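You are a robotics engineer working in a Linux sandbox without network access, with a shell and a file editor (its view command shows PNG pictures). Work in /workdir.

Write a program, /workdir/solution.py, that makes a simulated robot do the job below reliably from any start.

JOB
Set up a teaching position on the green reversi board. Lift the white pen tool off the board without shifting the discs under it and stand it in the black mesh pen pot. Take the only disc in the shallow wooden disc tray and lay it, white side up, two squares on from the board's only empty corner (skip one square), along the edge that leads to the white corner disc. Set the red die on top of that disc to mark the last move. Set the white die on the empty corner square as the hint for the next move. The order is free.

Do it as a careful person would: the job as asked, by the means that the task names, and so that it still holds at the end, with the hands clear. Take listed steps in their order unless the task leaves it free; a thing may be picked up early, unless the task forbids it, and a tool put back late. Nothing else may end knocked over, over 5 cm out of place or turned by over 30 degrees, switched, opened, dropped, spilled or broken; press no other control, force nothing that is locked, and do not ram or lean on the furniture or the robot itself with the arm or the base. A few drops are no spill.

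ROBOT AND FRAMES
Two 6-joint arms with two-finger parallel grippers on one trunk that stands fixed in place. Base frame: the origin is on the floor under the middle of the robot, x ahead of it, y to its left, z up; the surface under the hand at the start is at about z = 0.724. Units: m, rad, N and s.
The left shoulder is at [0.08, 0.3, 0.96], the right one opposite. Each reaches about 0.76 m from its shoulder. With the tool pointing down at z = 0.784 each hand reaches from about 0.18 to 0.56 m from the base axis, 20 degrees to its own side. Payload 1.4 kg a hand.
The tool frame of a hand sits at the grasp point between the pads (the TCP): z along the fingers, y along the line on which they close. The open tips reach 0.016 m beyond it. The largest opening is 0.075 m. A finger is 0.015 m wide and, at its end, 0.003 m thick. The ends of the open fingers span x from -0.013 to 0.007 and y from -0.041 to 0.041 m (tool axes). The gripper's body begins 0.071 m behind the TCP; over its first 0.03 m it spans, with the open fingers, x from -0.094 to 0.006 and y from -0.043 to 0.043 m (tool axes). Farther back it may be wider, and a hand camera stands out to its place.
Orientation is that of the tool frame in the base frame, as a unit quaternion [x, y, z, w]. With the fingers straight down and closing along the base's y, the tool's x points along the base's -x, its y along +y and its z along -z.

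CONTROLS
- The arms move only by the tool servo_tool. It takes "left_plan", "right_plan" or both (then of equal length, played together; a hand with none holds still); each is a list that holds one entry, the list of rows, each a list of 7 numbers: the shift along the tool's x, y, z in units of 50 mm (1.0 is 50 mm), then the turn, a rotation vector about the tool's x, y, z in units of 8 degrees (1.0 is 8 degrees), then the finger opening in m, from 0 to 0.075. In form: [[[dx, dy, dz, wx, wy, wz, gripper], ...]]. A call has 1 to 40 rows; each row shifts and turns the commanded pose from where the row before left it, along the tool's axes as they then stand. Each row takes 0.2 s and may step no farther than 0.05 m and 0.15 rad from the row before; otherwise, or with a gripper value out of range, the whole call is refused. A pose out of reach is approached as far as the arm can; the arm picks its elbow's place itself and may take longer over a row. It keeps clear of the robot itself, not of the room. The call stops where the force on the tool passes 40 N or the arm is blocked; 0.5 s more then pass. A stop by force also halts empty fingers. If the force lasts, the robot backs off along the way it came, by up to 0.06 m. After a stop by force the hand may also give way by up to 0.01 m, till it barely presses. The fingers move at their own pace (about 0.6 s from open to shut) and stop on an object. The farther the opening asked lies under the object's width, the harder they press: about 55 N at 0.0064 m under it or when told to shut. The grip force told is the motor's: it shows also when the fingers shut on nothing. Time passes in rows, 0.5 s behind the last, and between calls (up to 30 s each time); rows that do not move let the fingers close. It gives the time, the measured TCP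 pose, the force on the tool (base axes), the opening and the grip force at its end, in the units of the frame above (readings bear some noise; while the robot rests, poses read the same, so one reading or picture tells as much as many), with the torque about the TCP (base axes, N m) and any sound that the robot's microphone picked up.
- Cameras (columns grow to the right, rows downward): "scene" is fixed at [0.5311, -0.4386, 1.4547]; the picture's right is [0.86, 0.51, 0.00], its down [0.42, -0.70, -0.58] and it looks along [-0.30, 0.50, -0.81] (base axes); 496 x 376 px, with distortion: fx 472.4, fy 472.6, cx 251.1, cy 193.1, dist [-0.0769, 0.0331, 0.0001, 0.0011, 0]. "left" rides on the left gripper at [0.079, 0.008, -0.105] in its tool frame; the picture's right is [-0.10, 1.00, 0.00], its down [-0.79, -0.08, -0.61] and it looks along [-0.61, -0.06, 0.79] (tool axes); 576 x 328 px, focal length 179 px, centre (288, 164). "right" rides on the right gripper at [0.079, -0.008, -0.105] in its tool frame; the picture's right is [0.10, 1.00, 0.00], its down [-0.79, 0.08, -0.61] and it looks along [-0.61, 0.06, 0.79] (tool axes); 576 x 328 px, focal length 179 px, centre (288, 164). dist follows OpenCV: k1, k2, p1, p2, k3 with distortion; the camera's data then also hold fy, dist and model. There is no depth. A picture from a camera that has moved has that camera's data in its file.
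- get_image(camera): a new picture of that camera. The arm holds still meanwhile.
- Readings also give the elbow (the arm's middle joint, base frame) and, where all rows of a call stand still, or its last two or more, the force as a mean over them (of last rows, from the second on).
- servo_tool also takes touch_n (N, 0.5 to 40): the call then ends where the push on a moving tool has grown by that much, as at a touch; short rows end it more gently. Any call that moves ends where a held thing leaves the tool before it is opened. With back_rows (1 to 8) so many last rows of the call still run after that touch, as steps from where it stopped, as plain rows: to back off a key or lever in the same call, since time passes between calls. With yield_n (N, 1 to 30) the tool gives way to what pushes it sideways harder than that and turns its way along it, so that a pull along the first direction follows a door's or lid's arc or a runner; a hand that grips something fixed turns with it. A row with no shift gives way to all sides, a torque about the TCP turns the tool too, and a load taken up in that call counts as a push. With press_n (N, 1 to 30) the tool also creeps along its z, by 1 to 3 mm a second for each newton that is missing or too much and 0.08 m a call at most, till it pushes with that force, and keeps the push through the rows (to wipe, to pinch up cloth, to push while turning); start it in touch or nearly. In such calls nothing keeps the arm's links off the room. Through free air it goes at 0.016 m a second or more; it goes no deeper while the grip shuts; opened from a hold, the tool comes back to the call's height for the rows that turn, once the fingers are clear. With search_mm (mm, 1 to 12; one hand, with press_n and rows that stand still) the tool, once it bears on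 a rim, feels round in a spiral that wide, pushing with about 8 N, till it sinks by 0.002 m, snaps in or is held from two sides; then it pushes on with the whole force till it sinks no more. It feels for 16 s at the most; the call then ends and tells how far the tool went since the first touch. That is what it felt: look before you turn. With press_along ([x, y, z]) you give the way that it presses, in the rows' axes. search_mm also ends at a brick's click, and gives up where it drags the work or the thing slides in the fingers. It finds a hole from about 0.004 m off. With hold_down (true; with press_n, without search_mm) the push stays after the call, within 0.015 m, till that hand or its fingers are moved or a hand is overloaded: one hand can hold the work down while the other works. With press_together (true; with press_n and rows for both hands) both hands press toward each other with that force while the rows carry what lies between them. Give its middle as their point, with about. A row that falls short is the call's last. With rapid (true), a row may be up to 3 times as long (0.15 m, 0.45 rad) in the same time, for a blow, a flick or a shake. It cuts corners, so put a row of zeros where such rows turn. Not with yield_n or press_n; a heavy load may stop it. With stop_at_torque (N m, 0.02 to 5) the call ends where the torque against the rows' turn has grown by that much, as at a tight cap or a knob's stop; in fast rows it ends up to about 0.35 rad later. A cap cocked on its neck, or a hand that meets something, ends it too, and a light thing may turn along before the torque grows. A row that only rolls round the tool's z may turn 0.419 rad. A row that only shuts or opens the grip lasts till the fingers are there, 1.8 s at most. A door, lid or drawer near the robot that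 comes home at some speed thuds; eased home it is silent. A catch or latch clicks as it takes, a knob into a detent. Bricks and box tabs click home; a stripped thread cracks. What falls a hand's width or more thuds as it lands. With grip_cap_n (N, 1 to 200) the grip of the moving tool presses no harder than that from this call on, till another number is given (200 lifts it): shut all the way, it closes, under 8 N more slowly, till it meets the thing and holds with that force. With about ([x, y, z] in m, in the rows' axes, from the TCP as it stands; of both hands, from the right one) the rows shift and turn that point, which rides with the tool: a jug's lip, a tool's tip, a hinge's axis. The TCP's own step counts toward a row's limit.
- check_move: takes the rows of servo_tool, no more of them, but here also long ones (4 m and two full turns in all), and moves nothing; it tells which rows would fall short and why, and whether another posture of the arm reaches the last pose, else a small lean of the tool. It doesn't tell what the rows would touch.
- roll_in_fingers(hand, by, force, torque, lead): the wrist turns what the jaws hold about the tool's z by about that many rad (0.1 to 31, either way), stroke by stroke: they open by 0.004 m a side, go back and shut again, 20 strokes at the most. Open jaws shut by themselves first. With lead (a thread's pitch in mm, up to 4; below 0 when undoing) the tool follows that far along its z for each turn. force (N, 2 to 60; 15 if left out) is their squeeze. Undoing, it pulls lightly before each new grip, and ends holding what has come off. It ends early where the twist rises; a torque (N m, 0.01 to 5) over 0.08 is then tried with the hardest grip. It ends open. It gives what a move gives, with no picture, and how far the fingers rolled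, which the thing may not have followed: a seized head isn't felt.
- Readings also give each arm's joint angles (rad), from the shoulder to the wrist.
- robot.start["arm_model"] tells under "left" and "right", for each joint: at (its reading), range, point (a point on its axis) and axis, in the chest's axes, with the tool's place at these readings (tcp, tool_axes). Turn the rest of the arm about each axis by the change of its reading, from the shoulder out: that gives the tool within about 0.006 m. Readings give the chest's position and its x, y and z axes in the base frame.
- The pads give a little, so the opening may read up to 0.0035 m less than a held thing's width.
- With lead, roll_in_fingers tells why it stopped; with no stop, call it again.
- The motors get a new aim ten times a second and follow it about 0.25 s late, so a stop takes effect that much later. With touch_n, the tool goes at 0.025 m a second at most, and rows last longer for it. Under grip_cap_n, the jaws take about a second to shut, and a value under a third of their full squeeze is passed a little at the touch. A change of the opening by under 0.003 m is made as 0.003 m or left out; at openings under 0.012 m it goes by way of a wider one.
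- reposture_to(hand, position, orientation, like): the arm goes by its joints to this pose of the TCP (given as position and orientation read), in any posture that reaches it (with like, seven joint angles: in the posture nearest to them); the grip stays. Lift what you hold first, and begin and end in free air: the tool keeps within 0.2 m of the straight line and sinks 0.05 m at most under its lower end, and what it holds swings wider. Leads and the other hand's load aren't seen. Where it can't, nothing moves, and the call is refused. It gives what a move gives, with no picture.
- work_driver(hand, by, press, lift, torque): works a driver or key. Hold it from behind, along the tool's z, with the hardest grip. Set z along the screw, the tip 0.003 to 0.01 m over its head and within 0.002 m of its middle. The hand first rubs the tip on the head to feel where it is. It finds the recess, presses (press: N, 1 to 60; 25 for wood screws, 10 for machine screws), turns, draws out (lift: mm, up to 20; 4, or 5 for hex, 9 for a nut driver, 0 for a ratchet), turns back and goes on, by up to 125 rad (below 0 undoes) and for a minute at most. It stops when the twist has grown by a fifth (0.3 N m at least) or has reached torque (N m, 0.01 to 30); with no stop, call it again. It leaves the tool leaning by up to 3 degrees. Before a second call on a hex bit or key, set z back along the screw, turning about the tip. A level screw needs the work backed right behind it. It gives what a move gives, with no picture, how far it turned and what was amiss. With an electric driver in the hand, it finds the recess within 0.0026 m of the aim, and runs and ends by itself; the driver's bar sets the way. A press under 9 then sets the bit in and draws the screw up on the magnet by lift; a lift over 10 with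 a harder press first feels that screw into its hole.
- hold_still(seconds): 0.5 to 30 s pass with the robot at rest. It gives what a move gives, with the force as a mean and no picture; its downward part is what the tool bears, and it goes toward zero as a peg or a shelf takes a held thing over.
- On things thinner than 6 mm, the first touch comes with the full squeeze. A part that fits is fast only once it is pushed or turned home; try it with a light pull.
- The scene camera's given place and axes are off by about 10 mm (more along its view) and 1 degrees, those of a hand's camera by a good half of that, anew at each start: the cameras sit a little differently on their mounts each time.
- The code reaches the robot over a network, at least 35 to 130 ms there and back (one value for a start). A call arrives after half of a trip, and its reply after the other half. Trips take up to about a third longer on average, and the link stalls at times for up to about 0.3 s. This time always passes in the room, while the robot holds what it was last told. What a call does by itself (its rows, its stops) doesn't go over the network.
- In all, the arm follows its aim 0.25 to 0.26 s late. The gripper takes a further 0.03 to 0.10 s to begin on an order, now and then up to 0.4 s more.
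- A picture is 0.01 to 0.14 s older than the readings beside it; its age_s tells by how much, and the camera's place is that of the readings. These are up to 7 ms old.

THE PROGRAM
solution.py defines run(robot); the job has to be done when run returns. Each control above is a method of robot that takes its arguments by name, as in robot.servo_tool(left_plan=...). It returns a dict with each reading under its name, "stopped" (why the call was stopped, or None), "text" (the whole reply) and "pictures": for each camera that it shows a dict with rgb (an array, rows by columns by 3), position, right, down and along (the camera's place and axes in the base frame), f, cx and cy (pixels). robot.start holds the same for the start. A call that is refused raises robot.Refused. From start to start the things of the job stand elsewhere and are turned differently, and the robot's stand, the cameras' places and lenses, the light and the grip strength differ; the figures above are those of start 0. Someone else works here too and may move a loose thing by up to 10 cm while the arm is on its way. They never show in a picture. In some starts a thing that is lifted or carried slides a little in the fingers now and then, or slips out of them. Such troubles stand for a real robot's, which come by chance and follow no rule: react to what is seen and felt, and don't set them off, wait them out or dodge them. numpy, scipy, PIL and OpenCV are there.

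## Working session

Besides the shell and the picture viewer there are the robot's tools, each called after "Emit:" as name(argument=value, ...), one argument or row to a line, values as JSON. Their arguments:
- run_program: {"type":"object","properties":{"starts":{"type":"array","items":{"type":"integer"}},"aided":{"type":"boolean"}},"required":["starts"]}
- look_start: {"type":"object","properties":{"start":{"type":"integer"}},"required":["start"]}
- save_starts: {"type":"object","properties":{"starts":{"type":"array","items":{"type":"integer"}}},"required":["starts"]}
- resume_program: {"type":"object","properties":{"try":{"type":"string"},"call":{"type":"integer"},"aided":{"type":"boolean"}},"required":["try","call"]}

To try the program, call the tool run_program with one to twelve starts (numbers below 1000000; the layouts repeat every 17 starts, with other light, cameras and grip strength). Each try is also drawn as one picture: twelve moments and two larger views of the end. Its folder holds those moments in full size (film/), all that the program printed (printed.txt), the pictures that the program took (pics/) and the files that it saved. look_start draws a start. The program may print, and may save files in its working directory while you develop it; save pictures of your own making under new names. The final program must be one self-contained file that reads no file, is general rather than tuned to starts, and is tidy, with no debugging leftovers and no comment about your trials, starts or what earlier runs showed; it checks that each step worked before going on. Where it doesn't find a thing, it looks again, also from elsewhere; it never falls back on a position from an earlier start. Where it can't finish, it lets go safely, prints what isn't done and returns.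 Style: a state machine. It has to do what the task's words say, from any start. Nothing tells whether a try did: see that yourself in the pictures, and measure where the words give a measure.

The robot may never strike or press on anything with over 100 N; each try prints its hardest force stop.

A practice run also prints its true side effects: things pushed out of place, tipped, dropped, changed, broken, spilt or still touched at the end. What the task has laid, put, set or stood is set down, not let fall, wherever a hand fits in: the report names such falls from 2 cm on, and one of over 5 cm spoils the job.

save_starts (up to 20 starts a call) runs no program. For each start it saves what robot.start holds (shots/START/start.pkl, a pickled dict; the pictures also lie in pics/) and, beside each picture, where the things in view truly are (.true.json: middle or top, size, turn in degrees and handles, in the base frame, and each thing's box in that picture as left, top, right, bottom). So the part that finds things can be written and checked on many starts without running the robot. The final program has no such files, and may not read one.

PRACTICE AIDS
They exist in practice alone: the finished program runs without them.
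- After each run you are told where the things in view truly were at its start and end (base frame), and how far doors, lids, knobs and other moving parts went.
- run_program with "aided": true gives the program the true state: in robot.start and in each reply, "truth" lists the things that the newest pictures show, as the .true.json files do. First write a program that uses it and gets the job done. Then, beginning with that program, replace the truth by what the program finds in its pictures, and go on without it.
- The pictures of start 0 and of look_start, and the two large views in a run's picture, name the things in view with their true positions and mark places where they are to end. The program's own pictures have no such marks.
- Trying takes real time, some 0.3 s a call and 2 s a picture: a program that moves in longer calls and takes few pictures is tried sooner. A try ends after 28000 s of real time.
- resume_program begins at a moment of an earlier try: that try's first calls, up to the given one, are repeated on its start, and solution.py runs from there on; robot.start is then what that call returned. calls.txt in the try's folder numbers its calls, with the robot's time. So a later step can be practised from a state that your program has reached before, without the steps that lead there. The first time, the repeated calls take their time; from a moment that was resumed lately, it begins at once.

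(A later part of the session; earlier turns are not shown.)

```bash
cd /workdir && cat src/c_board.py src/d_arm.py
```

```text
# ---------------------------------------------------------------- the board

class BoardMatch:
    """Finds a camera's pose in the board's frame: first by the green area, then by the grid lines."""

    def __init__(self, view, guess, empty):
        self.view, self.guess = view, guess
        y, x = np.meshgrid(*[(np.arange(256) - 127.5) * 0.002] * 2, indexing="ij")
        i, j = (np.clip(np.floor(a / SQUARE + 4).astype(int), 0, 7) for a in (x, y))
        chance = np.where(np.hypot(x - (i - 3.5) * SQUARE, y - (j - 3.5) * SQUARE) < 0.018,
                          0.47 + 0.45 * empty[8 * i + j], 0.9)
        self.chance = np.where(np.maximum(abs(x), abs(y)) > 4 * SQUARE + 0.002, 0, chance).astype(np.float32)
        pixels = lattice(np.arange(2, view.size[0], 4), np.arange(2, view.size[1], 4))
        self.rays = view.rays(pixels).astype(np.float32)
        near = np.flatnonzero(abs(self.hits([guess])[0]).max(1) < 0.27)
        near = near[::1 + len(near) // 3000]
        self.rays, self.green = self.rays[near], view.green[pixels[near, 1], pixels[near, 0]]

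    def hits(self, poses):
        poses = np.asarray(poses, np.float32)
        rays = self.rays @ poses[:, :3, :3].transpose(0, 2, 1)
        return poses[:, None, :2, 3] + rays[..., :2] * poses[:, None, 2:3, 3] / np.maximum(-rays[..., 2:], 1e-3)

    def score(self, poses, softness):
        chance = sample(blur(self.chance, softness), np.clip(self.hits(poses) / 0.002 + 127.5, -9, 300))
        return np.log(chance + 0.03) @ self.green + np.log(1 - 0.7 * chance) @ (1 - self.green)

    def search(self, cover):
        """Cross-entropy search round the guess, then the grid fit that agrees best with the green area."""
        def poses(trials):
            moves = np.tile(np.eye(4), (len(trials), 1, 1))
            moves[:, :3, :3], moves[:, :3, 3] = Rotation.from_rotvec(trials[:, 3:]).as_matrix(), trials[:, :3]
            return self.guess @ moves

        if self.green.sum() < 30:
            return None
        random, mean, weight = np.random.default_rng(0), np.zeros(6), np.linalg.inv(cover)
        for stage in range(14):
            trials = random.multivariate_normal(mean, cover, 300 if stage else 900)
            score = self.score(poses(trials), max(1, 8 - 0.7 * stage)) - 2 * (trials @ weight * trials).sum(1)
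            best = trials[np.argsort(-score)[:30]]
            cover = 0.8 * (best - mean).T @ (best - mean) / len(best) + 0.15 * cover
            mean = best.mean(0)
        fit = self.refine(poses(mean[None])[0])
        if fit is None:
            return None
        options = [shifted(fit[0], [i * SQUARE, j * SQUARE, 0]) for i in (0, -1, 1) for j in (0, -1, 1)]
        best = np.argmax(self.score(options, 1))
        return self.refine(options[best]) if best else fit

    def line_marks(self, pose, reach):
        """Points of the grid, the lines' normals in the picture, and where the lines are seen."""
        view = self.view
        spots = lattice(np.arange(-4, 5), (np.arange(-4, 4)[:, None] + np.linspace(0.12, 0.88, 6)).ravel(), [0])
        points = np.r_[spots, spots[:, [1, 0, 2]]] * SQUARE
        along = np.repeat([[0.0, 1, 0], [1, 0, 0]], len(spots), 0)
        pixels = view.project(points, pose)
        tangent = view.project(points + 0.002 * along, pose) - pixels
        normal = tangent[:, ::-1] * [1, -1] / (np.linalg.norm(tangent, axis=1)[:, None] + 1e-9)
        per_mm = abs(((view.project(points + 0.001 * along[:, [1, 0, 2]], pose) - pixels) * normal).sum(1))
        use = view.inside(pixels, 3) & (per_mm > 0.3)
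        points, pixels, tangent, normal = points[use], pixels[use], tangent[use], normal[use]
        offsets = np.arange(-reach - 0.5, reach + 0.51, 0.5)
        middle = pixels[:, None] + offsets[:, None] * normal[:, None]
        side = (np.clip(2 * per_mm[use], 1.6, 4)[:, None] * normal)[:, None]

        def strip(image, places):
            return sum(sample(image, places + k * tangent[:, None]) for k in (-1, 0, 1)) / 3

        light = np.log(blur(view.rgb[..., 1] + view.rgb[..., 2], 0.5) + 20)
        left, line, right = (strip(light, middle + k * side) for k in (-1, 0, 1))
        ridge = (left + right) / 2 - line
        on_felt = np.minimum(strip(view.green, middle - side), strip(view.green, middle + side)) > 0.8
        score = np.where(on_felt & (np.minimum(left, right) - line > ridge / 2), ridge, 0)[:, 1:-1]
        best = score.argmax(1) + 1
        before, peak, after = (ridge[np.arange(len(best)), best + k] for k in (-1, 0, 1))
        good = (score.max(1) > 0.05) & (peak >= before) & (peak >= after)
        offset = offsets[best] + 0.25 * (before - after) / np.minimum(before - 2 * peak + after, -1e-6)
        return points[good], normal[good], (pixels + offset[:, None] * normal)[good]

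    def refine(self, start):
        """The pose that fits the grid lines and its information matrix, or None."""
        pose, prior = start, np.diag([1 / 0.02 ** 2] * 3 + [1 / 0.08 ** 2] * 3)
        for reach in (5, 3, 2, 1.5):
            points, normal, seen = self.line_marks(pose, reach)
            if len(points) < 20:
                return None
            for stage in range(4):
                miss, rates = jacobian(
                    lambda d: ((self.view.project(points, pose @ twist(d)) - seen) * normal).sum(1), 6)
                weight = 1 / (1 + (miss / max(0.3, reach * 0.6 ** stage / 3)) ** 2) / 0.3 ** 2
                information = rates.T @ (rates * weight[:, None]) + prior
                pose = pose @ twist(-np.linalg.solve(
                    information, rates.T @ (weight * miss) + prior @ untwist(inverse(start) @ pose)))
        return (pose, information) if np.mean(abs(miss) < 0.6) > 0.85 else None


class Board:
    """The board's level pose, and what its squares hold."""

    CELLS = (lattice(range(8), range(8), [3.5]) - 3.5) * SQUARE

    def __init__(self, pose):
        self.pose = pose
        self.top = pose[2, 3]
        self.table = self.top - BOARD_HEIGHT
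        self.votes, self.light = [np.zeros(64)], [np.full(64, np.inf)]

    @classmethod
    def find(cls, view):
        """The board as this picture shows it, or None."""
        step, height = 0.004, TABLE_GUESS + BOARD_HEIGHT
        plane = lattice(np.arange(250) * step, np.arange(-175, 175) * step, [height])
        green = sample(view.green - 0.15, view.project(plane)).reshape(250, 350)
        window, options = lattice(range(-62, 63), range(-62, 63), [0]) * step, []
        for yaw in np.radians(np.arange(-45, 45, 3)):
            square = abs(window @ rotation(yaw * UP)).max(1) < 4 * SQUARE
            match = cv2.filter2D(green, -1, square.reshape(125, 125).astype(np.float32),
                                 borderType=cv2.BORDER_CONSTANT)
            options.append((match.max(), frame(rotation(yaw * UP), plane[match.argmax()])))
        guess = inverse(max(options, key=lambda option: option[0])[1]) @ view.pose
        rates = jacobian(lambda d: untwist(inverse(guess) @ twist(d) @ guess), 6)[1]
        spread = np.array([0.008, 0.008, 0.02, 0.02, 0.02, 0.04])
        fit = BoardMatch(view, guess, np.zeros(64)).search(rates * spread ** 2 @ rates.T)
        if fit is None:
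            return None
        seen = view.pose @ inverse(fit[0])
        board = cls(frame(rotation(np.arctan2(seen[1, 0], seen[0, 0]) * UP), seen[:3, 3]))
        view.pose = board.pose @ fit[0]
        return board

    @property
    def empty(self):
        """For each square: 1 if it is empty, -1 if it holds a disc, 0 if that isn't known."""
        return np.sign(np.sum(self.votes[-8:], 0))

    def around(self, view, pose, offsets, height):
        return view.project(self.CELLS[:, None] + lattice(offsets, offsets, [height]), pose)

    def occupancy(self, view, pose):
        middle = self.around(view, pose, [-0.006, 0, 0.006], 0.003)
        felt = sample(view.green, middle).mean(1)
        corners = sample(view.green, self.around(view, pose, [-0.018, 0.018], 0)).mean(1)
        return np.select([felt > 0.7, (felt < 0.3) & (corners > 0.4) & view.inside(middle).all(1)], [1, -1], 0)

    def match(self, view, cover):
        """The camera's pose by the grid and its information matrix, or None."""
        matcher = BoardMatch(view, inverse(self.pose) @ view.pose, self.empty)
        sure = np.sqrt(np.diag(cover)[:3].sum()) < 0.004
        fit = (sure and matcher.refine(matcher.guess)) or matcher.search(2 * cover)
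        if fit is None:
            return None
        agreement = self.occupancy(view, fit[0]) * self.empty
        if (agreement < 0).sum() > 1 + 0.08 * (agreement > 0).sum():
            return None
        return self.pose @ fit[0], fit[1]

    def note(self, view):
        pose = inverse(self.pose) @ view.pose
        self.votes.append(self.occupancy(view, pose))
        faces = self.around(view, pose, [-0.009, 0, 0.009], DISC_HEIGHT)
        light = np.sort(sample(view.rgb[..., 1], faces), 1)[:, 2]
        self.light.append(np.where(self.votes[-1] < 0, light, np.inf))

    def targets(self):
        """The only empty corner and the square two on toward the white corner, or None."""
        corners = [corner for corner in (0, 7, 56, 63) if self.empty[corner] > 0]
        if len(corners) != 1:
            return None
        light, corner = np.min(self.light, 0), corners[0]
        dark, bright = sorted([corner ^ 7, corner ^ 56], key=lambda other: light[other])
        if not light[dark] + 60 < light[bright] < np.inf:
            return None
        start, end = transform(self.pose, self.CELLS[[corner, bright]])
        return start, start + (end - start) * 2 / 7


# ---------------------------------------------------------------- arms

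# A finger's sections: z, x of its back and front edge, thickness.
FINGER = [(0.016, -0.0027, 0.0065, 0.0021), (0.004, -0.011, 0.007, 0.0038), (-0.006, -0.019, 0.007, 0.0057),
          (-0.014, -0.026, 0.007, 0.007), (-0.053, -0.05, 0.007, 0.024), (-0.071, -0.06, 0.007, 0.024)]
HAND_BODY = lattice(np.linspace(-0.094, 0.006, 6), np.linspace(-0.048, 0.048, 5), [-0.068, -0.101])
WRIST = np.vstack([circle(0.045, z, 10) for z in (-0.13, -0.16, -0.2)]) - [0.044, 0, 0]
HAND_CAMERA = lattice([0.03, 0.06, 0.1], [-0.025, 0, 0.025], [-0.13, -0.09])
PINCH = np.array([0.0, 0.0, 0.012])
WIDE_OPEN = 0.075


def finger(side, opening):
    """The corners of a finger's sections in the tool frame."""
    return np.array([[(x, side * (opening / 2 + y), z) for x in (back, front) for y in (0, thickness)]
                     for z, back, front, thickness in FINGER])


def hand_points(opening):
    corners = np.concatenate([finger(side, opening) for side in (-1, 1)], 1)
    edges = np.linspace(corners[:-1], corners[1:], 3, endpoint=False).reshape(-1, 3)
    return np.vstack([edges, HAND_BODY, WRIST, HAND_CAMERA])


class Arm:
    """Kinematics of one arm and a Kalman filter for how it departs from its readings."""

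    JOINTS = [0, 1, 3, 4, 5, 6]
    MOUNT, OFFSET, FLEX, BASE, REST = slice(0, 6), slice(6, 12), slice(12, 18), slice(18, 24), slice(24, 30)
    LINK_WEIGHTS = np.array([14.4, 9.6, 4.6, 3.9, 6.9])
    PLAY = np.array([0.003, 0.0006, 0.0003, 0.0004, 0.0013, 0.0006])
    FRICTION = np.array([0.003, 0.012, 0.004, 0.003, 0.004, 0.004])
    REST_SPREAD = np.array([0.0006] * 3 + [0.002] * 3)

    def __init__(self, name, start):
        self.name = name
        model, chest = start["arm_model"][name], np.array(start["chest position"])
        self.home = np.array(model["at"])[self.JOINTS]
        self.limits = np.array(model["range"])[self.JOINTS]
        self.points = np.array(model["point"])[self.JOINTS] + chest
        self.axes = np.array(model["axis"])[self.JOINTS]
        self.axes /= np.linalg.norm(self.axes, axis=1)[:, None]
        self.tool = frame(Rotation.from_matrix(np.array(model["tool_axes"]).T).as_matrix(), model["tcp"] + chest)
        self.error = np.zeros(30)
        self.error[self.FLEX] = [0, 0.001, 0.0004, 0.008, 0.016, 0]
        self.error[self.BASE] = [0, 0, 0, 0, -0.02, 0]
        self.cover = np.diag(np.r_[0.005, 0.005, 0.011, [0.009] * 3, 0.005, 0.01, 0.01, 0.06, 0.05, 0.05,
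                                   0, 0.0005, 0.0007, 0.004, 0.008, 0,
                                   [0.022] * 3, 0.005, 0.006, 0.02, self.REST_SPREAD] ** 2)
        self.joints, self.slack, self.sense = self.home.copy(), np.zeros(6), np.zeros(6)
        self.read(start)
        self.mount = inverse(self.reading) @ camera_pose(start["pictures"][name])
        self.command = self.reading.copy()
        self.grip, self.sag, self.pressing = self.opening, np.zeros(6), False

    def read(self, reply):
        joints = np.array(reply[self.name + "_joint angles"])[self.JOINTS]
        moved = joints - self.joints
        self.slack = np.clip(self.slack - np.where(abs(moved) > 0.0015, moved, 0), -self.PLAY, self.PLAY)
        keep = np.ones(30)
        keep[self.REST] = np.exp(-np.linalg.norm(moved) / 0.4)
        self.error *= keep
        self.cover *= np.outer(keep, keep)
        self.cover[self.REST, self.REST] += np.diag(self.REST_SPREAD ** 2 * (1 - keep[self.REST] ** 2))
        self.joints = joints
        self.reading = frame(Rotation.from_quat(reply[self.name + "_orientation"]).as_matrix(),
                             reply[self.name + "_position"])
        self.opening = reply[self.name + "_opening"]
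        self.force = np.array(reply[self.name + "_wrist_force"])

    def chain(self, joints):
        """The tool's pose and the joints' points and axes."""
        turn, shift, points, axes = np.eye(3), np.zeros(3), [], []
        for point, axis, angle in zip(self.points, self.axes, joints - self.home):
            points.append(turn @ point + shift)
            axes.append(turn @ axis)
            turn = turn @ rotation(axis * angle)
            shift = points[-1] - turn @ point
        return frame(turn, shift) @ self.tool, np.array(points), np.array(axes)

    def solve(self, pose, seed=None, margin=0.06):
        """Joint angles that read as this pose, or None."""
        joints = np.array(self.home if seed is None else seed)
        scale = np.array([1, 1, 1, 0.2, 0.2, 0.2])
        for _ in range(30):
            tool, points, axes = self.chain(joints)
            miss = np.r_[pose[:3, 3] - tool[:3, 3], rotvec(pose @ inverse(tool))] * scale
            if np.linalg.norm(miss) < 3e-4:
                return joints
            rates = np.c_[np.cross(axes, tool[:3, 3] - points), axes] * scale
            step = np.linalg.solve(rates @ rates.T + 1e-4 * np.eye(6), rates @ miss)
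            moved = np.clip(joints + step * min(1, 0.5 / abs(step).max()),
                            self.limits[:, 0] + margin, self.limits[:, 1] - margin)
            if abs(moved - joints).max() < 2e-4:
                break
            joints = moved
        return None

    def departure(self, joints, error):
        """The true tool frame in the tool frame that is read."""
        tool, points, axes = self.chain(joints)
        middles = np.r_[(points[1:5] + points[2:]) / 2, [transform(tool, [-0.04, 0, -0.09])]]
        carried = np.triu(np.ones((6, 5)), -1) * self.LINK_WEIGHTS
        lever = carried @ middles - carried.sum(1)[:, None] * points
        torque = axes[:, 1] * lever[:, 0] - axes[:, 0] * lever[:, 1]
        bent = self.chain(joints + error[self.OFFSET] + error[self.FLEX] * torque + self.slack)[0]
        foot = frame(np.eye(3), self.points[0])
        return inverse(tool) @ foot @ twist(error[self.BASE]) @ inverse(foot) @ bent @ twist(error[self.REST])

    @property
    def pose(self):
        return self.reading @ self.departure(self.joints, self.error)

    def lens(self, error=None):
        """The hand camera's true pose in the tool frame."""
        return self.mount @ twist((self.error if error is None else error)[self.MOUNT])

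    def camera(self, given, error=None):
        error = self.error if error is None else error
        return given @ inverse(self.mount) @ self.departure(self.joints, error) @ self.lens(error)

    def camera_cover(self, given):
        seen = inverse(self.camera(given))
        rates = jacobian(lambda d: untwist(seen @ self.camera(given, self.error + d)), len(self.error))[1]
        return rates @ self.cover @ rates.T

    def learn(self, residual, noise, gate):
        """Filter step on residual(error) = 0; an outlier is left out."""
        error = self.error.copy()
        for _ in range(2):
            miss, rates = jacobian(lambda d: residual(error + d), len(error))
            miss = miss + rates @ (self.error - error)
            weight = np.linalg.inv(rates @ self.cover @ rates.T + noise)
            gain = self.cover @ rates.T @ weight
            error = self.error - gain @ miss
        self.surprise = miss @ weight @ miss
        if self.surprise > gate:
            return False
        self.error, self.cover = error, self.cover - gain @ rates @ self.cover
        return True

    def learn_camera(self, given, seen, information):
        noise = 1.5 * np.linalg.inv(information) + np.diag([0.0002] * 3 + [0.0007] * 3) ** 2
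        return self.learn(lambda error: untwist(inverse(seen) @ self.camera(given, error)), noise, 60)

    def reading_for(self, pose, seed=None, margin=0.06):
        """The reading at which the tool truly has this pose and its joint angles, or None."""
        joints = self.joints if seed is None else seed
        for _ in range(2):
            reading = pose @ inverse(self.departure(joints, self.error))
            joints = self.solve(reading, joints, margin)
            if joints is None:
                return None
        return reading, joints

    def bearing(self, point):
        return np.arctan2(point[1] - self.points[0, 1], point[0] - self.points[0, 0])

    def ease(self, pose):
        """How far the joints stay from their limits at this true pose; -1 if it is out of reach."""
        solved = self.reading_for(pose)
        if solved is None:
            return -1.0
        room = np.minimum(solved[1] - self.limits[:, 0], self.limits[:, 1] - solved[1])
        return min(room.min(), 2.9 - solved[1][2])

    def path(self, goals, step):
        """Readings and joint angles from here straight through these true poses, or None."""
        joints = self.solve(self.reading, self.joints, 0)
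        path = [(self.reading, self.joints if joints is None else joints)]
        for goal in goals:
            first, last = path[-1], self.reading_for(goal, path[-1][1], 0.02)
            if last is None:
                return None
            count = max(np.linalg.norm(last[0][:3, 3] - first[0][:3, 3]) / step,
                        np.linalg.norm(last[1] - first[1]) / 0.11)
            for share in np.linspace(0, 1, int(count) + 2)[1:-1]:
                joints = first[1] + share * (last[1] - first[1])
                swung = self.chain(joints)[0]
                straight = frame(swung[:3, :3], (first[0] + share * (last[0] - first[0]))[:3, 3])
                solved = self.solve(straight, joints, 0.02)
                path.append((swung, joints) if solved is None else (straight, solved))
            path.append(last)
        return path

    def drag(self, joints):
        """By how much friction makes the tool trail its command."""
        tool, points, axes = self.chain(joints)
        return self.FRICTION * self.sense @ np.c_[np.cross(axes, tool[:3, 3] - points), axes]

    def commands(self, path):
        """The commands that lead the soft arm along a path."""
        lag = np.r_[self.command[:3, 3] - self.reading[:3, 3], rotvec(self.command @ inverse(self.reading))]
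        most = np.repeat([0.03, 0.1], 3)
        if not self.pressing:
            self.sag = np.clip(lag - self.drag(path[0][1]), -most, most)
        for (_, before), (reading, joints) in zip(path, path[1:]):
            self.sense = np.clip(self.sense + (joints - before) / 0.004, -1, 1)
            lead = self.sag + self.drag(joints)
            yield frame(rotation(lead[3:]) @ reading[:3, :3], reading[:3, 3] + lead[:3])

    def rows(self, commands):
        rows = []
        for command in commands:
            step = inverse(self.command) @ command
            count = int(max(np.linalg.norm(step[:3, 3]) / 0.048, np.linalg.norm(rotvec(step)) / 0.14)) + 1
            turn = rotvec(step) / count
            rows += [[*(step[:3, 3] @ rotation(turn * k) / count / 0.05), *(turn / np.radians(8)), self.grip]
                     for k in range(count)]
            self.command = command
        return rows

    def solids(self):
        """The arm as convex sets of points."""
        pose, points = self.pose, self.chain(self.joints)[1]
        fingers = [finger(side, self.opening) for side in (-1, 1)]
        hand = [part.reshape(-1, 3) for sections in fingers for part in (sections[:4], sections[3:])]
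        hand += [np.vstack([sections[-1] for sections in fingers] + [HAND_BODY]), WRIST, HAND_CAMERA]
        bulk = lattice(*[[-0.05, 0.05]] * 3)
        return ([transform(pose, part) for part in hand]
                + [np.vstack([points[k] + bulk, points[k + 1] + bulk]) for k in range(5)])

    def find_fingertip(self, view, side):
        """How well a fingertip stands out in a picture, and where."""
        part = finger(side, self.opening)[:3]
        tip = view.project(part[0].mean(0), self.lens())
        window, field = (tip + lattice(range(-k, k + 1), range(-k, k + 1)) for k in (9, 25))
        wedge = blur(coverage(view.project(part.reshape(-1, 3), self.lens()), window, 1).reshape(19, 19), 0.7)
        match = cv2.matchTemplate(-sample(view.rgb[..., 1], field).reshape(51, 51), wedge, cv2.TM_CCOEFF_NORMED)
        fine = lattice(*[np.arange(0, 32, 0.125)] * 2)
        match = cv2.remap(match, np.float32(fine[:, ::-1].reshape(256, 256, 2)), None, cv2.INTER_CUBIC)
        return match.max(), tip + fine[match.argmax()] - 16

    def learn_fingertips(self, views):
        """Ties the camera to the open fingertips, once each was seen before a plain background."""
        scores, seen = zip(*[best(self.find_fingertip(view, side) for view in views) for side in (-1, 1)])
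        tips = [finger(side, self.opening)[0].mean(0) for side in (-1, 1)]
        return min(scores) > 0.98 and self.learn(
            lambda error: (views[0].project(tips, self.lens(error)) - seen).ravel(), 0.3 ** 2 * np.eye(4), 40)
```

```bash
cd /workdir && cat src/e_rig.py src/f_things.py src/g_room.py
```

```text
class Rig:
    """The robot: its two arms and its cameras."""

    def __init__(self, robot):
        self.robot = robot
        self.arms = {name: Arm(name, robot.start) for name in ("left", "right")}
        self.board = self.scene_pose = None

    def play(self, arm, rows, **options):
        for first in range(0, len(rows), 40):
            plan = [[[float(value) for value in row] for row in rows[first:first + 40]]]
            try:
                reply = self.robot.servo_tool(**{arm.name + "_plan": plan}, **options)
            except self.robot.Refused as refusal:
                arm.command = arm.reading.copy()
                raise Trouble(f"a move was refused ({refusal})") from None
            for each in self.arms.values():
                each.read(reply)
            if reply["stopped"] or "out of reach" in reply["text"]:
                arm.command = arm.reading.copy()
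                raise Trouble(f"the {arm.name} arm stopped ({reply['stopped'] or 'out of reach'})")

    def follow(self, arm, path):
        if path is None:
            raise Trouble(f"the {arm.name} arm can't reach")
        commands = list(arm.commands(path))
        self.play(arm, arm.rows(commands + 2 * commands[-1:]))
        arm.pressing = arm.force[2] > 4 and arm.reading[2, 3] - path[-1][0][2, 3] > 0.001

    def move(self, arm, *goals, step=0.03):
        self.follow(arm, arm.path(goals, step))

    def settle(self, arm, goal, tolerance, tries=3):
        for _ in range(tries):
            if arm.pressing or np.linalg.norm(arm.pose[:3, 3] - goal[:3, 3]) < tolerance:
                break
            self.move(arm, goal, step=0.01)

    def set_grip(self, arm, opening):
        arm.grip = opening
        self.play(arm, arm.rows([arm.command] * 2), grip_cap_n=25)

    def look(self, camera):
        """A new picture; the board's grid in it corrects the camera's pose."""
        view = View(self.robot.get_image(camera=camera)["pictures"][camera])
        view.fitted = False
        if camera == "scene" and self.scene_pose is not None:
            view.pose, view.fitted = self.scene_pose, True
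        elif camera != "scene":
            arm = self.arms[camera]
            arm.reading = view.given @ inverse(arm.mount)
            view.pose = arm.camera(view.given)
            fit = self.board and self.board.match(view, arm.camera_cover(view.given))
            view.fitted = bool(fit) and arm.learn_camera(view.given, *fit)
            view.pose = arm.camera(view.given)
        view.hidden = view.silhouette([solid for arm in self.arms.values() for solid in arm.solids()], 2)
        return view


# ---------------------------------------------------------------- things

class Thing:
    """A thing to be moved. Its frame lies in the middle of its underside."""

    def __init__(self, parts, colour, width, gap, turns):
        self.parts, self.colour, self.width, self.gap = parts, colour, width, gap
        self.points = np.vstack(parts)
        self.turns = np.arange(turns) * 2 * np.pi / turns


CUBE = lattice([-DIE / 2, DIE / 2], [-DIE / 2, DIE / 2], [0, DIE])
PEN_BODY = lattice([-PEN_HALF, 0.033], [-PEN_WIDTH / 2, PEN_WIDTH / 2], [0, PEN_HEIGHT])
PEN_POINT = lattice([0.033, PEN_HALF], [-0.002, 0.002], [0.0035, 0.0075])
THINGS = {
    "pen": Thing([PEN_BODY, PEN_POINT], "white", PEN_WIDTH, 0.003, 2),
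    "disc": Thing([np.vstack([circle(DISC_RADIUS, 0), circle(DISC_RADIUS, DISC_HEIGHT)])], "white",
                  2 * DISC_RADIUS, 0.0003, 18),
    "red die": Thing([CUBE], "red", DIE, 0.0025, 4),
    "white die": Thing([CUBE], "white", DIE, 0.0025, 4),
}
POT = np.vstack([circle(POT_FOOT_RADIUS, 0), circle(POT_RADIUS, POT_HEIGHT)])


def walls(half, thickness, height):
    """The four walls of a flat box."""
    corners = [lattice([side * half[0], side * (half[0] - thickness)], [-half[1], half[1]], [0, height])
               for side in (-1, 1)]
    return corners + [lattice([-half[0], half[0]], [side * half[1], side * (half[1] - thickness)], [0, height])
                      for side in (-1, 1)]


def pencil_line(pot, angle):
    """Points along a pencil that leans across the pot toward that angle."""
    foot = POT_FLOOR * UP - (POT_FOOT_RADIUS - 0.002) * heading(angle)
    rim = POT_HEIGHT * UP + (POT_RADIUS - 0.006) * heading(angle)
    return pot[:3, 3] + foot + np.linspace(0, PENCIL_LENGTH, 15)[:, None] * unit(rim - foot)


# ---------------------------------------------------------------- planning

class Room:
    """A height map of all that the hands have to keep clear of."""

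    CELL, CORNER, SHAPE = 0.003, np.array([0.1, -0.6]), (440, 250)

    def __init__(self, table, solids):
        self.table, height = table, np.zeros(self.SHAPE, np.float32)
        for solid in sorted(solids, key=lambda solid: solid[:, 2].max()):
            fill(height, (solid[:, :2] - self.CORNER) / self.CELL, solid[:, 2].max() - table)
        self.levels = np.r_[np.arange(0.004, 0.05, 0.004), np.arange(0.05, 0.21, 0.01)]
        lows = np.r_[0, self.levels[:-1]]
        self.gaps = np.stack([cv2.distanceTransform(np.uint8(height <= low + 0.001), cv2.DIST_L2, 5)
                              for low in lows], -1).clip(0, 100) * self.CELL

    def clearance(self, points, floor=0.0):
        """The points' distances from all that rises above the floor's height."""
        cells = np.clip(np.round((points[:, :2] - self.CORNER) / self.CELL), 0, np.array(self.SHAPE[::-1]) - 1)
        tops = self.table + self.levels
        use = tops > floor + 0.0045
        gaps = self.gaps[cells[:, 1].astype(int), cells[:, 0].astype(int)][:, use]
        return np.hypot(gaps, np.maximum(points[:, 2:] - tops[use], 0)).min(1)

    def freedom(self, pose, opening, floor):
        """A hand's clearance in multiples of what it should have; the fingertips need least."""
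        local = hand_points(opening)
        points = transform(pose, local)
        above = np.where(local[:, 2] < -0.04, points[:, 2] - floor, 1)
        return (np.minimum(self.clearance(points, floor), above) / (0.0056 - 0.1 * local[:, 2])).min()


def pinch_pose(point, yaw, pitch, gap):
    """The tool's pose with its tips that far above a point of a level surface."""
    axes = tool_axes(yaw, pitch)
    position = point - axes @ PINCH
    position[2] = point[2] + gap - (finger(1, 0).reshape(-1, 3) @ axes[2]).min()
    return frame(axes, position)


def rate(arm, room, pose, opening, floor):
    """How good a pose is to work in; None if it can't be had."""
    freedom = room.freedom(pose, opening, floor)
    ease = arm.ease(pose) if freedom > 0.4 else -1
    if ease < 0.05 or arm.ease(shifted(pose, HOVER * UP)) < 0.02:
        return None
    turn = np.angle(np.exp(1j * (yaw_of(pose @ twist([0, 0, 0, 0, 0, np.pi])) - arm.bearing(pose[:3, 3]))))
    return -1 / min(freedom, 2.5) + 2 * min(ease, 0.3) - 0.05 * turn ** 2


def pinched(tool, pose, thing):
    """A thing's pose in the tool frame once the fingers have centred and squared it."""
    local = inverse(tool) @ pose
    across = [local[:3, :3] @ heading(turn + np.pi / 2) for turn in thing.turns]
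    nearest = max(across, key=lambda axis: axis[1])
    middle = thing.points[:, 2].max() / 2 * UP
    if thing is THINGS["pen"]:
        middle[0] = transform(inverse(local), PINCH)[0]
    axes = rotation(np.cross(nearest, [0, 1, 0])) @ local[:3, :3]
    return frame(axes, transform(local, middle) * [1, 0, 1] - axes @ middle)


def release_options(arm, world, name, in_hand):
    thing, room, target = THINGS[name], world.room(name), world.target(name)
    ahead = -inverse(in_hand)[:3, 0]
    for turn in np.radians(np.arange(-100, 101, 20)):
        yaw = arm.bearing(target) + turn - np.arctan2(ahead[1], ahead[0])
        pose = upright(target, yaw) @ inverse(in_hand)
        yield rate(arm, room, pose, thing.width + 0.012, target[2]), pose


def plan_release(arm, world, name, in_hand):
    choice = best(release_options(arm, world, name, in_hand))
    if choice is None:
        raise Trouble(f"the {name}'s place is out of reach")
    return choice[1]


def plan_grasp(arms, world, name):
    """The arm and the tool's pose for a grasp from which the thing can be set down level."""
    thing, room, pose = THINGS[name], world.room(name), world.where[name]
    if name == "pen":
        arm, point = arms["right"], transform(pose, [0.012, 0, 0])
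        grasps = [(pitch, pinch_pose(point, yaw_of(pose) + np.pi, pitch, thing.gap))
                  for pitch in np.radians([5, 12, 20, 28])]
        options = [(rate(arm, room, grasp, thing.width + SPARE, point[2]), pitch, grasp) for pitch, grasp in grasps]
        choice = best((None if rating is None else rating - pitch, grasp) for rating, pitch, grasp in options)
        if choice:
            return arm, choice[1]
        raise Trouble("the pen is out of reach")
    for arm in arms.values():
        options = []
        for pitch in np.radians([6, 14, 20, 26, 32]):
            grasps = [pinch_pose(pose[:3, 3], yaw_of(pose) + turn, pitch, thing.gap) for turn in thing.turns]
            take = best((rate(arm, room, grasp, thing.width + SPARE, pose[2, 3]), grasp) for grasp in grasps)
            leave = take and best(release_options(arm, world, name, inverse(take[1]) @ pose))
            if leave:
                options.append((take[0] + leave[0] - 2 * (pitch - 0.3) ** 2, take[1]))
        if options:
            return arm, best(options)[1]
    raise Trouble(f"the {name} is out of reach")


def pen_upright(position, lean, spin):
    """The pen with its point down; lean is a rotation vector, position is its middle."""
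    axes = rotation(lean) @ rotation(spin * UP) @ rotation([0, np.pi / 2, 0])
    return frame(axes, position - axes @ (PEN_HEIGHT / 2 * UP))


def plan_hand_over(giver, taker, world, in_hand):
    """The giver's pose with the pen's tail up, and the taker's pose in the pen's frame."""
    room, options = world.room("pen"), []
    grasps = []
    for quarter in range(4):
        axes = rotation([quarter * np.pi / 2, 0, 0]) @ rotation([0, np.pi / 2 - 0.4, 0])
        grasps.append(frame(axes, [0.02 - PEN_HALF, 0, PEN_HEIGHT / 2] - axes @ PINCH))
    for x, y, height, yaw, pitch in itertools.product((0.34, 0.42), (-0.03, 0.05), (0.13, 0.16), (0.8, 1.2, 1.57),
                                                      (1.3, 1.55)):
        offer = frame(tool_axes(yaw, pitch), [x, y, world.board.table + height])
        clear = room.clearance(transform(offer, np.vstack([hand_points(0.05), transform(in_hand, PEN_POINT)]))).min()
        ease = giver.ease(offer) if clear > 0.02 else -1
        if ease < 0.05:
            continue
        for grasp in grasps:
            take = offer @ in_hand @ grasp
            gap = cdist(transform(offer, hand_points(0.05)), transform(take, hand_points(0.05))).min()
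            both = min(ease, taker.ease(take), taker.ease(shifted(take, 0.06 * UP))) if gap > 0.02 else -1
            if both > 0.05:
                options.append((2 * min(both, 0.4) + 10 * min(gap, 0.04) - take[2, 2] - 2 * height, (offer, grasp)))
    if not options:
        raise Trouble("the hands can't meet")
    return best(options)[1]


def plan_insertion(arm, world, in_hand):
    """The pen's pose on the pot's floor, clear of the pencil and leaning the way it will rest."""
    pot, room, stands = world.where["pot"][:3, 3], world.room("pen"), []
    steps = np.linspace(0, 1, 12)[:, None]
    for foot, mouth in itertools.product(circle(0.019, POT_FLOOR, 16), circle(0.02, POT_HEIGHT, 16)):
        way = (mouth - foot) * [1, 1, 0]
        if not 0.012 < np.linalg.norm(way) < 0.032:
            continue
        rest = next(spot for spot in mouth + np.arange(0, 0.04, 0.001)[:, None] * unit(way)
                    if np.linalg.norm(spot[:2]) > POT_RADIUS - PEN_WIDTH / 2)
        swept = pot + np.vstack([foot + steps * (top - foot) for top in (mouth, rest)])
        clearance = cdist(swept, world.pencil).min() if world.pencil is not None else 1
        stands.append((min(clearance, 0.025), foot, unit(mouth - foot)))
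    options = []
    for clearance, foot, up in sorted(stands, key=lambda stand: -stand[0])[:8]:
        for spin in np.radians(np.arange(0, 360, 30)):
            pen = pen_upright(pot + foot + PEN_HALF * up, np.cross(UP, up), spin)
            tool = pen @ inverse(in_hand)
            freedom = room.freedom(tool, PEN_WIDTH + 0.03, world.board.table)
            ease = min(arm.ease(tool), arm.ease(shifted(tool, 0.13 * up))) if freedom > 0.4 else -1
            if ease > 0.05:
                options.append((100 * clearance - 1 / min(freedom, 2.5) + 2 * min(ease, 0.3), pen))
    if not options:
        raise Trouble("the pot is out of reach")
    return best(options)[1]
```

```bash
cd /workdir && cat src/h_job.py world_stub.py dev.py logs.py fake.py
```

```text
# ---------------------------------------------------------------- the job

class Job:
    """The state machine: each state is a method that returns the next state."""

    def __init__(self, robot):
        self.rig = Rig(robot)
        self.left, self.right = self.rig.arms["left"], self.rig.arms["right"]
        self.world = None
        self.tries = dict.fromkeys(THINGS, 0)
        self.open_steps = list(THINGS)
        self.troubles = 0
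        self.name = self.arm = self.grasp = self.in_hand = None

    def run(self):
        state = self.calibrate
        while state is not None:
            try:
                state = state()
            except Trouble as trouble:
                print(f"Trouble: {trouble}.")
                self.troubles += 1
                state = self.recover if self.troubles < 12 else None
        print("Not done: " + ", ".join(self.open_steps) + "." if self.open_steps else "The position is set up.")

    # ------------------------------------------------------------ ways

    @property
    def table(self):
        return self.rig.board.table if self.rig.board else TABLE_GUESS

    def travel(self, arm, goal):
        """Goes to a pose by the lowest way that is clear."""
        room, start = self.world and self.world.room(self.name), arm.pose
        points = hand_points(arm.opening)
        if self.in_hand is not None and arm is self.arm:
            points = np.vstack([points, transform(self.in_hand, THINGS[self.name].points)])
        options = []
        for height in (0, 0.07, 0.1, 0.14, 0.19, 0.25) if room else (0.22,):
            corners = [shifted(pose, max(0, self.table + height - pose[2, 3]) * UP) for pose in (start, goal)]
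            rise, whole = arm.path(corners[:1], 0.03), arm.path(corners + [goal], 0.03)
            if whole is None:
                continue
            across = arm.path(corners, 0.03)[len(rise) - 1:]
            poses = [reading @ arm.departure(joints, arm.error) for reading, joints in across]
            clearance = min(room.clearance(transform(pose, points)).min() for pose in poses) if room else 1
            options.append((clearance, whole))
            if clearance > 0.016:
                break
        self.rig.follow(arm, best(options)[1] if options else None)

    def park(self, arm):
        side = np.sign(arm.points[0, 1])
        spot = np.r_[arm.points[0, :2], self.table + 0.26] + 0.22 * heading(0.4 * side)
        if np.linalg.norm(arm.pose[:3, 3] - spot) > 0.05:
            self.travel(arm, frame(tool_axes(0.2 * side, 0), spot))

    def look_at(self, arm, target, turn=0.0, pitch=0.25, roll=0.0, distance=0.23):
        """A picture of the hand's camera, taken toward a point from the nearest pose within reach."""
        for lean in np.arange(pitch, 0.9, 0.12):
            axes = tool_axes(arm.bearing(target) + turn, lean, roll)
            pose = frame(axes, target + axes[:, 2] * distance / axes[2, 2])
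            if arm.ease(pose) > 0.05:
                self.travel(arm, pose)
                break
        return self.rig.look(arm.name)

    def overview(self, arm, bearings):
        side = np.sign(arm.points[0, 1])
        shoulder = np.r_[arm.points[0, :2], self.table]
        return [self.look_at(arm, shoulder + 0.42 * heading(side * bearing)) for bearing in bearings]

    def lower(self, arm, goal, heights, way=UP):
        """Comes down in steps, since each step corrects the one before."""
        for height in heights:
            self.rig.move(arm, shifted(goal, height * way), step=0.01)

    def check_hold(self):
        width = THINGS[self.name].width
        if not width - 0.008 < self.arm.opening < width + 0.005:
            raise Trouble(f"the {self.name} isn't in the {self.arm.name} hand")

    # ------------------------------------------------------------ states

    def calibrate(self):
        """Finds the board, and learns from its grid where the hands and cameras truly are."""
        rig = self.rig
        for arm in (self.left, self.right):
            self.park(arm)
        scene = rig.look("scene")
        rig.board = Board.find(scene)
        if rig.board is None:
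            raise Trouble("the board isn't in view")
        rig.scene_pose = scene.pose
        rig.board.note(scene)
        for arm in (self.right, self.left):
            middle = rig.board.pose[:3, 3]
            target = middle - 0.12 * heading(arm.bearing(middle))
            side = np.sign(arm.points[0, 1])
            views = [self.look_at(arm, target, side * turn, pitch, roll, distance)
                     for turn, pitch, roll, distance in CALIBRATION_VIEWS]
            fitted = [view for view in views if view.fitted]
            for view in fitted:
                rig.board.note(view)
            bearings = [0.9, 0.5, 0.0, 0.7, 1.1, 0.25]
            while not arm.learn_fingertips(views):
                if len(fitted) < 3 or not bearings:
                    raise Trouble(f"the {arm.name} hand's camera can't be calibrated")
                views += self.overview(arm, [bearings.pop(0)])
            self.park(arm)
        if rig.board.targets() is None:
            raise Trouble("the board's corners aren't clear")
        self.world = World(rig.board)
        return self.survey

    def survey(self):
        """Looks at the whole table and chooses the next open step."""
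        self.name = None
        for arm in (self.right, self.left):
            self.park(arm)
        views = [self.rig.look("scene")] + self.overview(self.left, (-0.1, -0.7))
        self.world.recognise(views)
        self.open_steps = [name for name in THINGS if not self.world.in_place(name)]
        if not self.open_steps:
            self.park(self.left)
            return None
        self.name = self.open_steps[0]
        self.tries[self.name] += 1
        if self.tries[self.name] > 3:
            return None
        return self.approach

    def approach(self):
        """Goes above the thing until a look from there finds it where it is expected."""
        name, thing = self.name, THINGS[self.name]
        for _ in range(4):
            self.arm, self.grasp = plan_grasp(self.rig.arms, self.world, name)
            self.park(self.left if self.arm is self.right else self.right)
            self.travel(self.arm, shifted(self.grasp, HOVER * UP))
            self.rig.set_grip(self.arm, thing.width + SPARE)
            if self.aim():
                return self.pick
        raise Trouble(f"the {name} doesn't stay in its place")

    def aim(self):
        """Corrects the grasp by a close look; False if the thing has been moved."""
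        before = self.world.where[self.name]
        now = self.world.look_closer(self.name, self.rig.look(self.arm.name))
        if now is None:
            raise Trouble(f"the {self.name} isn't where it was")
        self.grasp = now @ inverse(before) @ self.grasp
        return apart(now, before) < 0.012

    def pick(self):
        arm = self.arm
        self.lower(arm, self.grasp, (0.02,))
        if not self.aim():
            self.rig.move(arm, shifted(arm.pose, 0.03 * UP))
            return self.approach
        self.lower(arm, self.grasp, (0.009, 0.003, 0))
        self.rig.settle(arm, self.grasp, 0.0015, 2)
        self.rig.look(arm.name)
        self.rig.set_grip(arm, 0.0)
        self.check_hold()
        self.in_hand = pinched(arm.pose, self.world.where[self.name], THINGS[self.name])
        self.rig.move(arm, shifted(self.grasp, 0.01 * UP), shifted(self.grasp, HOVER * UP), step=0.008)
        self.check_hold()
        return self.hand_over if self.name == "pen" else self.place

    def place(self):
        arm, thing = self.arm, THINGS[self.name]
        goal = plan_release(arm, self.world, self.name, self.in_hand)
        self.travel(arm, shifted(goal, HOVER * UP))
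        self.check_hold()
        self.rig.look(arm.name)
        self.lower(arm, goal, (0.018,))
        self.rig.look(arm.name)
        self.lower(arm, goal, (0.008, 0.003, -0.0005))
        self.rig.settle(arm, goal, 0.0015, 2)
        self.check_hold()
        self.rig.look(arm.name)
        self.rig.set_grip(arm, thing.width + 0.012)
        self.in_hand = None
        self.rig.move(arm, shifted(goal, 0.01 * UP), shifted(goal, HOVER * UP), step=0.01)
        return self.survey

    def hand_over(self):
        giver, taker = self.right, self.left
        offer, grasp = plan_hand_over(giver, taker, self.world, self.in_hand)
        self.travel(giver, offer)
        self.rig.settle(giver, offer, 0.002, 2)
        self.check_hold()
        self.rig.look(giver.name)
        self.rig.set_grip(taker, PEN_WIDTH + 0.03)
        pen = giver.pose @ self.in_hand
        back = -pen[:3, 0]
        self.travel(taker, shifted(pen @ grasp, 0.06 * back))
        self.rig.look("scene")
        self.rig.look(taker.name)
        self.lower(taker, pen @ grasp, (0.035,), back)
        self.rig.look(taker.name)
        self.lower(taker, pen @ grasp, (0.015, 0.005, 0), back)
        self.rig.look(taker.name)
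        self.rig.look(giver.name)
        self.rig.set_grip(taker, 0.0)
        self.arm, self.in_hand = taker, pinched(taker.pose, pen, THINGS["pen"])
        self.check_hold()
        self.rig.set_grip(giver, PEN_WIDTH + 0.03)
        self.rig.move(giver, giver.pose @ twist([0, 0, -0.06, 0, 0, 0]), step=0.015)
        self.check_hold()
        self.park(giver)
        return self.insert

    def insert(self):
        arm = self.arm
        pen = plan_insertion(arm, self.world, self.in_hand)
        goal, back = pen @ inverse(self.in_hand), -pen[:3, 0]
        self.travel(arm, shifted(goal, 0.13 * back))
        self.rig.look("scene")
        self.rig.look(arm.name)
        self.lower(arm, goal, (0.11,), back)
        self.rig.look(arm.name)
        self.lower(arm, goal, (0.08, 0.04, 0.012, -0.002), back)
        self.check_hold()
        self.rig.look("scene")
        self.rig.look(arm.name)
        self.rig.set_grip(arm, PEN_WIDTH + 0.03)
        self.in_hand = None
        self.rig.move(arm, shifted(goal, 0.07 * UP), step=0.012)
        return self.survey

    def recover(self):
        self.in_hand = None
        for arm in (self.left, self.right):
            self.rig.set_grip(arm, WIDE_OPEN)
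        return self.survey if self.world else self.calibrate


def run(robot):
    Job(robot).run()
class World:
    def __init__(self, board):
        self.board, self.where, self.pencil = board, {}, None
        self.corner, self.square = board.targets()
        self.others=[]
    def target(self, name):
        return {"disc": self.square, "white die": self.corner,
                "red die": self.where["disc"][:3, 3] + DISC_HEIGHT * UP}[name]
    def in_place(self, name):
        if name not in self.where: return False
        if name == "pen":
            return apart(self.where[name], self.where["pot"]) < 0.04
        return np.linalg.norm(self.where[name][:3, 3] - self.target(name)) < 0.008
    def recognise(self, views):
        for n,p in DEV.poses().items():
            if n in THINGS or n in ('pot','tray'): self.where[n]=p
            if n=='gel': self.others=[transform(p,circle(0.022,0.1)),transform(p,lattice([0.06,0.15],[-0.14,-0.03],[0.12]))]
        self.pencil=pencil_line(self.where['pot'],0.0)
    def look_closer(self,name,view):
        p=DEV.poses()[name]; o=self.where[name]
        d=inverse(o)@p
        if name!='pen':
            step=2*np.pi/len(THINGS[name].turns); p=p@upright([0,0,0],-np.round(yaw_of(d)/step)*step)
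        if name=='pen': p=p@upright([0,-0.004,0])
        self.where[name]=p; return p
    def room(self, without):
        board = self.board
        if not self.where: return None
        solids = [transform(board.pose, lattice(*[[-BOARD_HALF, BOARD_HALF]] * 2, [0]))]
        solids += [transform(board.pose, wall) for wall in walls([BOARD_HALF] * 2, BOARD_HALF - 4 * SQUARE - 0.001, BOARD_RIM)]
        solids += [transform(board.pose, cell + circle(DISC_RADIUS, DISC_HEIGHT)) for cell in board.CELLS[board.empty <= 0]]
        solids += [transform(self.where['pot'],POT)]+[transform(self.where['tray'],w) for w in walls(TRAY_HALF,0.005,TRAY_HEIGHT)]
        solids += [p+lattice(*[[-0.005,0.005]]*3) for p in self.pencil]+self.others
        solids += [transform(self.where[n],t.points) for n,t in THINGS.items() if n!=without and n in self.where and not (n=='pen' and self.in_place(n))]
        return Room(board.table, solids)


# ================= development wrapper =================
import pickle, time, sys, traceback
np.set_printoptions(precision=1, suppress=True, linewidth=220)
class Dev:
    def __init__(s): s.truth={}; s.views=[]; s.job=None; s.state=''; s.calls=0; s.dice=None; s.Bt=None; s.t=0; s.events=[]
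    def note(s, reply):
        T=reply.get('truth')
        if not T: return
        s.raw=T; s.fresh=set()
        for t in T:
            if t['name']=='board square a eight': s.Bt=frame(np.eye(3),np.array(t['top'])+[3.5*SQUARE,-3.5*SQUARE,0])
        if s.Bt is None: return
        dice=[t for t in T if t['name']=='dice']
        def put(n,t): s.truth[n]=t; s.fresh.add(n)
        if s.dice is None and len(dice)==2: s.dice=True; put('red die',dice[0]); put('white die',dice[1])
        elif len(dice)==2: put('red die',dice[0]); put('white die',dice[1])
        elif len(dice)==1 and s.dice:
            d=[np.linalg.norm(np.subtract(s.truth[n]['centre'],dice[0]['centre'])) for n in ('red die','white die')]
            n=('red die','white die')[int(np.argmin(d))]
            if min(d)>0.003 and s.job.name in ('red die','white die'): n=s.job.name
            put(n,dice[0])
        for t in T:
            n={'pen tool':'pen','pen pot':'pot','disc tray':'tray','hand gel cap':'gel','pencil':'pencil'}.get(t['name'])
            if n and 'centre' in t: put(n,t)
            if t['name']=='reversi disc':
                c=np.array(t['centre'])-s.Bt[:3,3]
                d=np.linalg.norm(Board.CELLS+[0,0,0.003]-c,axis=1); k=int(d.argmin())
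                if k in [6, 7, 15, 22, 23, 31, 39, 48, 51, 52, 55, 59, 60, 62] or d[k]>0.012 or abs(c[2]-0.003)>0.002: put('disc',t)
    def W(s):
        return s.job.rig.board.pose@inverse(s.Bt)
    def poses(s):
        out={}
        if s.Bt is None or not s.job.rig.board: return out
        for n,t in s.truth.items():
            z=t['foot_top_z'][0] if n!='gel' else 0.724
            out[n]=s.W()@upright([*t['centre'][:2],z],np.radians(t['yaw']) if n!='gel' else 0)
        return out
    def centres(s):
        return {n:transform(s.W(),t['centre']) for n,t in s.truth.items()} if s.Bt is not None and s.job.rig.board else {}
DEV=Dev()
class Proxy:
    def __init__(s,r): s.r=r; s.start=r.start; s.Refused=r.Refused
    def servo_tool(s,**k):
        r=s.r.servo_tool(**k); DEV.calls+=1; DEV.t=r['time']; DEV.reply=r
        extra=[l for l in r['text'].split('\n') if not l.startswith(('left_','right_','chest','time','left joints','right joints'))]
        if extra: print('   [%d] text'%DEV.calls,extra)
        return r
    def get_image(s,**k):
        r=s.r.get_image(**k); DEV.calls+=1; DEV.note(r); DEV.pic=r['pictures'][k['camera']]; return r
_look=Rig.look
def look(self,camera):
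    v=_look(self,camera); j=DEV.job
    DEV.views.append(dict(call=DEV.calls,camera=camera,pic=DEV.pic,pose=v.pose,fitted=v.fitted,hidden=np.packbits(v.hidden),state=DEV.state,name=j.name,
        arm=j.arm and j.arm.name,in_hand=j.in_hand,tools={h:(a.pose,a.opening) for h,a in self.arms.items()},truth=DEV.poses(),centres=DEV.centres(),raw=dict(DEV.truth),fresh=set(getattr(DEV,'fresh',()))))
    msg='   [%d] look %s fit %s'%(DEV.calls,camera,v.fitted)
    if v.fitted and camera!='scene': msg+=' s%.0f'%self.arms[camera].surprise
    c=DEV.centres()
    if j.name in c and j.arm and DEV.state not in('survey',):
        msg+=' true in tool %s tilt %s'%(transform(inverse(j.arm.pose),c[j.name])*1e3,DEV.truth[j.name]['tilt'])
        if j.in_hand is not None: msg+=' held %s'%(transform(j.in_hand,[0,0,THINGS[j.name].points[:,2].max()/2])*1e3)
    print(msg); return v
Rig.look=look
_follow=Rig.follow
def follow(self,arm,path):
    _follow(self,arm,path)
    print('   [%d] t%.0f %s %d rows to'%(DEV.calls,DEV.t,arm.name,len(path)-1),arm.pose[:3,3]*1e3,'err',(arm.reading[:3,3]-path[-1][0][:3,3])*1e3,'F',arm.force,'open %.1f'%(arm.opening*1e3))
Rig.follow=follow
def wrap(n):
    f=getattr(Job,n)
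    def g(self):
        DEV.state=n; print('==',n,self.name,'cpu %.0f'%time.process_time()); return f(self)
    setattr(Job,n,g)
for n in STATES: wrap(n)
def run(robot):
    real=sys.stdout; sys.stdout=open('trace.txt','w')
    DEV.job=job=Job(Proxy(robot)); DEV.note(robot.start)
    try: job.run()
    except Exception: traceback.print_exc(file=sys.stdout)
    b=job.rig.board; sys.stdout.close(); sys.stdout=real
    print(''.join([l for l in open('trace.txt') if not l.startswith(('   [','=='))])[-900:])
    pickle.dump(dict(views=DEV.views,board=b and b.__dict__,arms={h:a.__dict__ for h,a in job.rig.arms.items()}),open('log.pkl','wb'))
from core import *
import pickle,glob,sys,time
np.set_printoptions(precision=1,suppress=True,linewidth=220)
def load(d):
    L=pickle.load(open(d+'/log.pkl','rb')); b=Board(L['board']['pose']); b.__dict__.update(L['board']); V=[]
    for e in L['views']:
        v=View(e['pic']); v.__dict__.update({k:x for k,x in e.items() if k not in('pic','hidden')})
        v.hidden=np.unpackbits(e['hidden']).reshape(v.size[::-1])>0; V.append(v)
    return V,b,L['arms']
def zoom(v,centre,half,scale,solids=(),lines=(),gamma=0.8,hidden=False):
    c=np.round(v.project(centre)).astype(int); img=v.rgb[...,::-1]
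    img=(255*(img/255)**gamma).astype(np.uint8)
    if hidden: img=img.copy(); img[v.hidden,0]=200
    M=np.float32([[scale,0,(half-c[0])*scale],[0,scale,(half-c[1])*scale]])
    out=cv2.warpAffine(img,M,(int(2*half*scale),)*2,flags=cv2.INTER_CUBIC)
    for s,col in solids:
        p=(v.project(s)-c+half)*scale; h=cv2.convexHull(np.round(p*8).astype(np.int32)); cv2.polylines(out,[h],True,col,1,cv2.LINE_AA,3)
    for s,col in lines:
        p=(v.project(s)-c+half)*scale; cv2.polylines(out,[np.round(p*8).astype(np.int32)],False,col,1,cv2.LINE_AA,3)
    cv2.putText(out,'%d %s'%(v.call,v.camera),(3,14),0,0.5,(0,255,255),1); return out
def sheet(tiles,cols,f='v/m.png'):
    h=max(t.shape[0] for t in tiles); w=max(t.shape[1] for t in tiles); M=np.zeros((-(-len(tiles)//cols)*h,cols*w,3),np.uint8)
    for k,t in enumerate(tiles): M[k//cols*h:k//cols*h+t.shape[0],k%cols*w:k%cols*w+t.shape[1]]=t
    cv2.imwrite(f,M)
# kinematic stand-in, to try the planners without the simulator
import pickle,json,sys,time
import solution as S
from solution import *
def setup(s):
    st=pickle.load(open(f'shots/{s}/start.pkl','rb'))
    class R: start=st; Refused=RuntimeError
    job=Job(R); DEV.__init__(); DEV.job=job
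    v=View(st['pictures']['scene']); job.rig.board=b=Board.find(v); b.note(v)
    T=json.load(open(f'shots/{s}/pics/000_scene.true.json'))['things']
    for c in ('left','right'): T+= [t for t in json.load(open(f'shots/{s}/pics/000_{c}.true.json'))['things'] if t['name'] not in [u['name'] for u in T]]
    DEV.note({'truth':T}); b.pose=DEV.Bt; b.top=0.748; b.table=0.724
    v4=View(pickle.load(open('shots/4/start.pkl','rb'))['pictures']['scene']); b4=Board.find(v4); b4.note(v4); b.votes=b4.votes
    a8=transform(b.pose,b.CELLS[7])
    for n,o,z,y in (('pot',(0.107,0.333),0.724,-90),('gel',(0.235,0.213),0.724,0),('tray',(0.017,0.193),0.724,-90),('disc',(0.017,0.193),0.7295,0),('pen',(0.046,-0.168),0.754,-90)):
        DEV.truth.setdefault(n,dict(centre=[a8[0]+o[0],a8[1]+o[1],0],foot_top_z=[z,0],yaw=y))
    b.targets=lambda:tuple(transform(b.pose,b.CELLS[[7,23]]))
    job.world=World(b); job.world.recognise([]); return job
def ypr(T): 
    z=T[:3,2]; y=T[:3,1]; return 'p%s yaw %.0f pitch %.0f'%(T[:3,3]*1e3,np.degrees(np.arctan2(y[1],y[0])-np.pi/2),np.degrees(np.arccos(-z[2])))
if __name__=='__main__':
  for s in map(int,sys.argv[1:]):
    job=setup(s); w=job.world; print('start',s)
    for n in [n for n in THINGS if n in w.where]:
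        t0=time.time()
        try:
            arm,g=plan_grasp(job.rig.arms,w,n); H=pinched(g,w.where[n],THINGS[n]); print(' ',n,arm.name,ypr(g),end=' -> ')
            if n=='pen':
                o,k=plan_hand_over(job.right,job.left,w,H); print(ypr(o),'|',ypr(o@H@k),end=' | ')
                p=plan_insertion(job.left,w,inverse(k)); print(ypr(p@k),-p[:3,0]*100,end=''); w.where[n]=p
            else:
                r=plan_release(arm,w,n,H); print(ypr(r),end=''); w.where[n]=r@H
        except Trouble as e: print(n,e,end='')
        print(' %.1fs'%(time.time()-t0))
```

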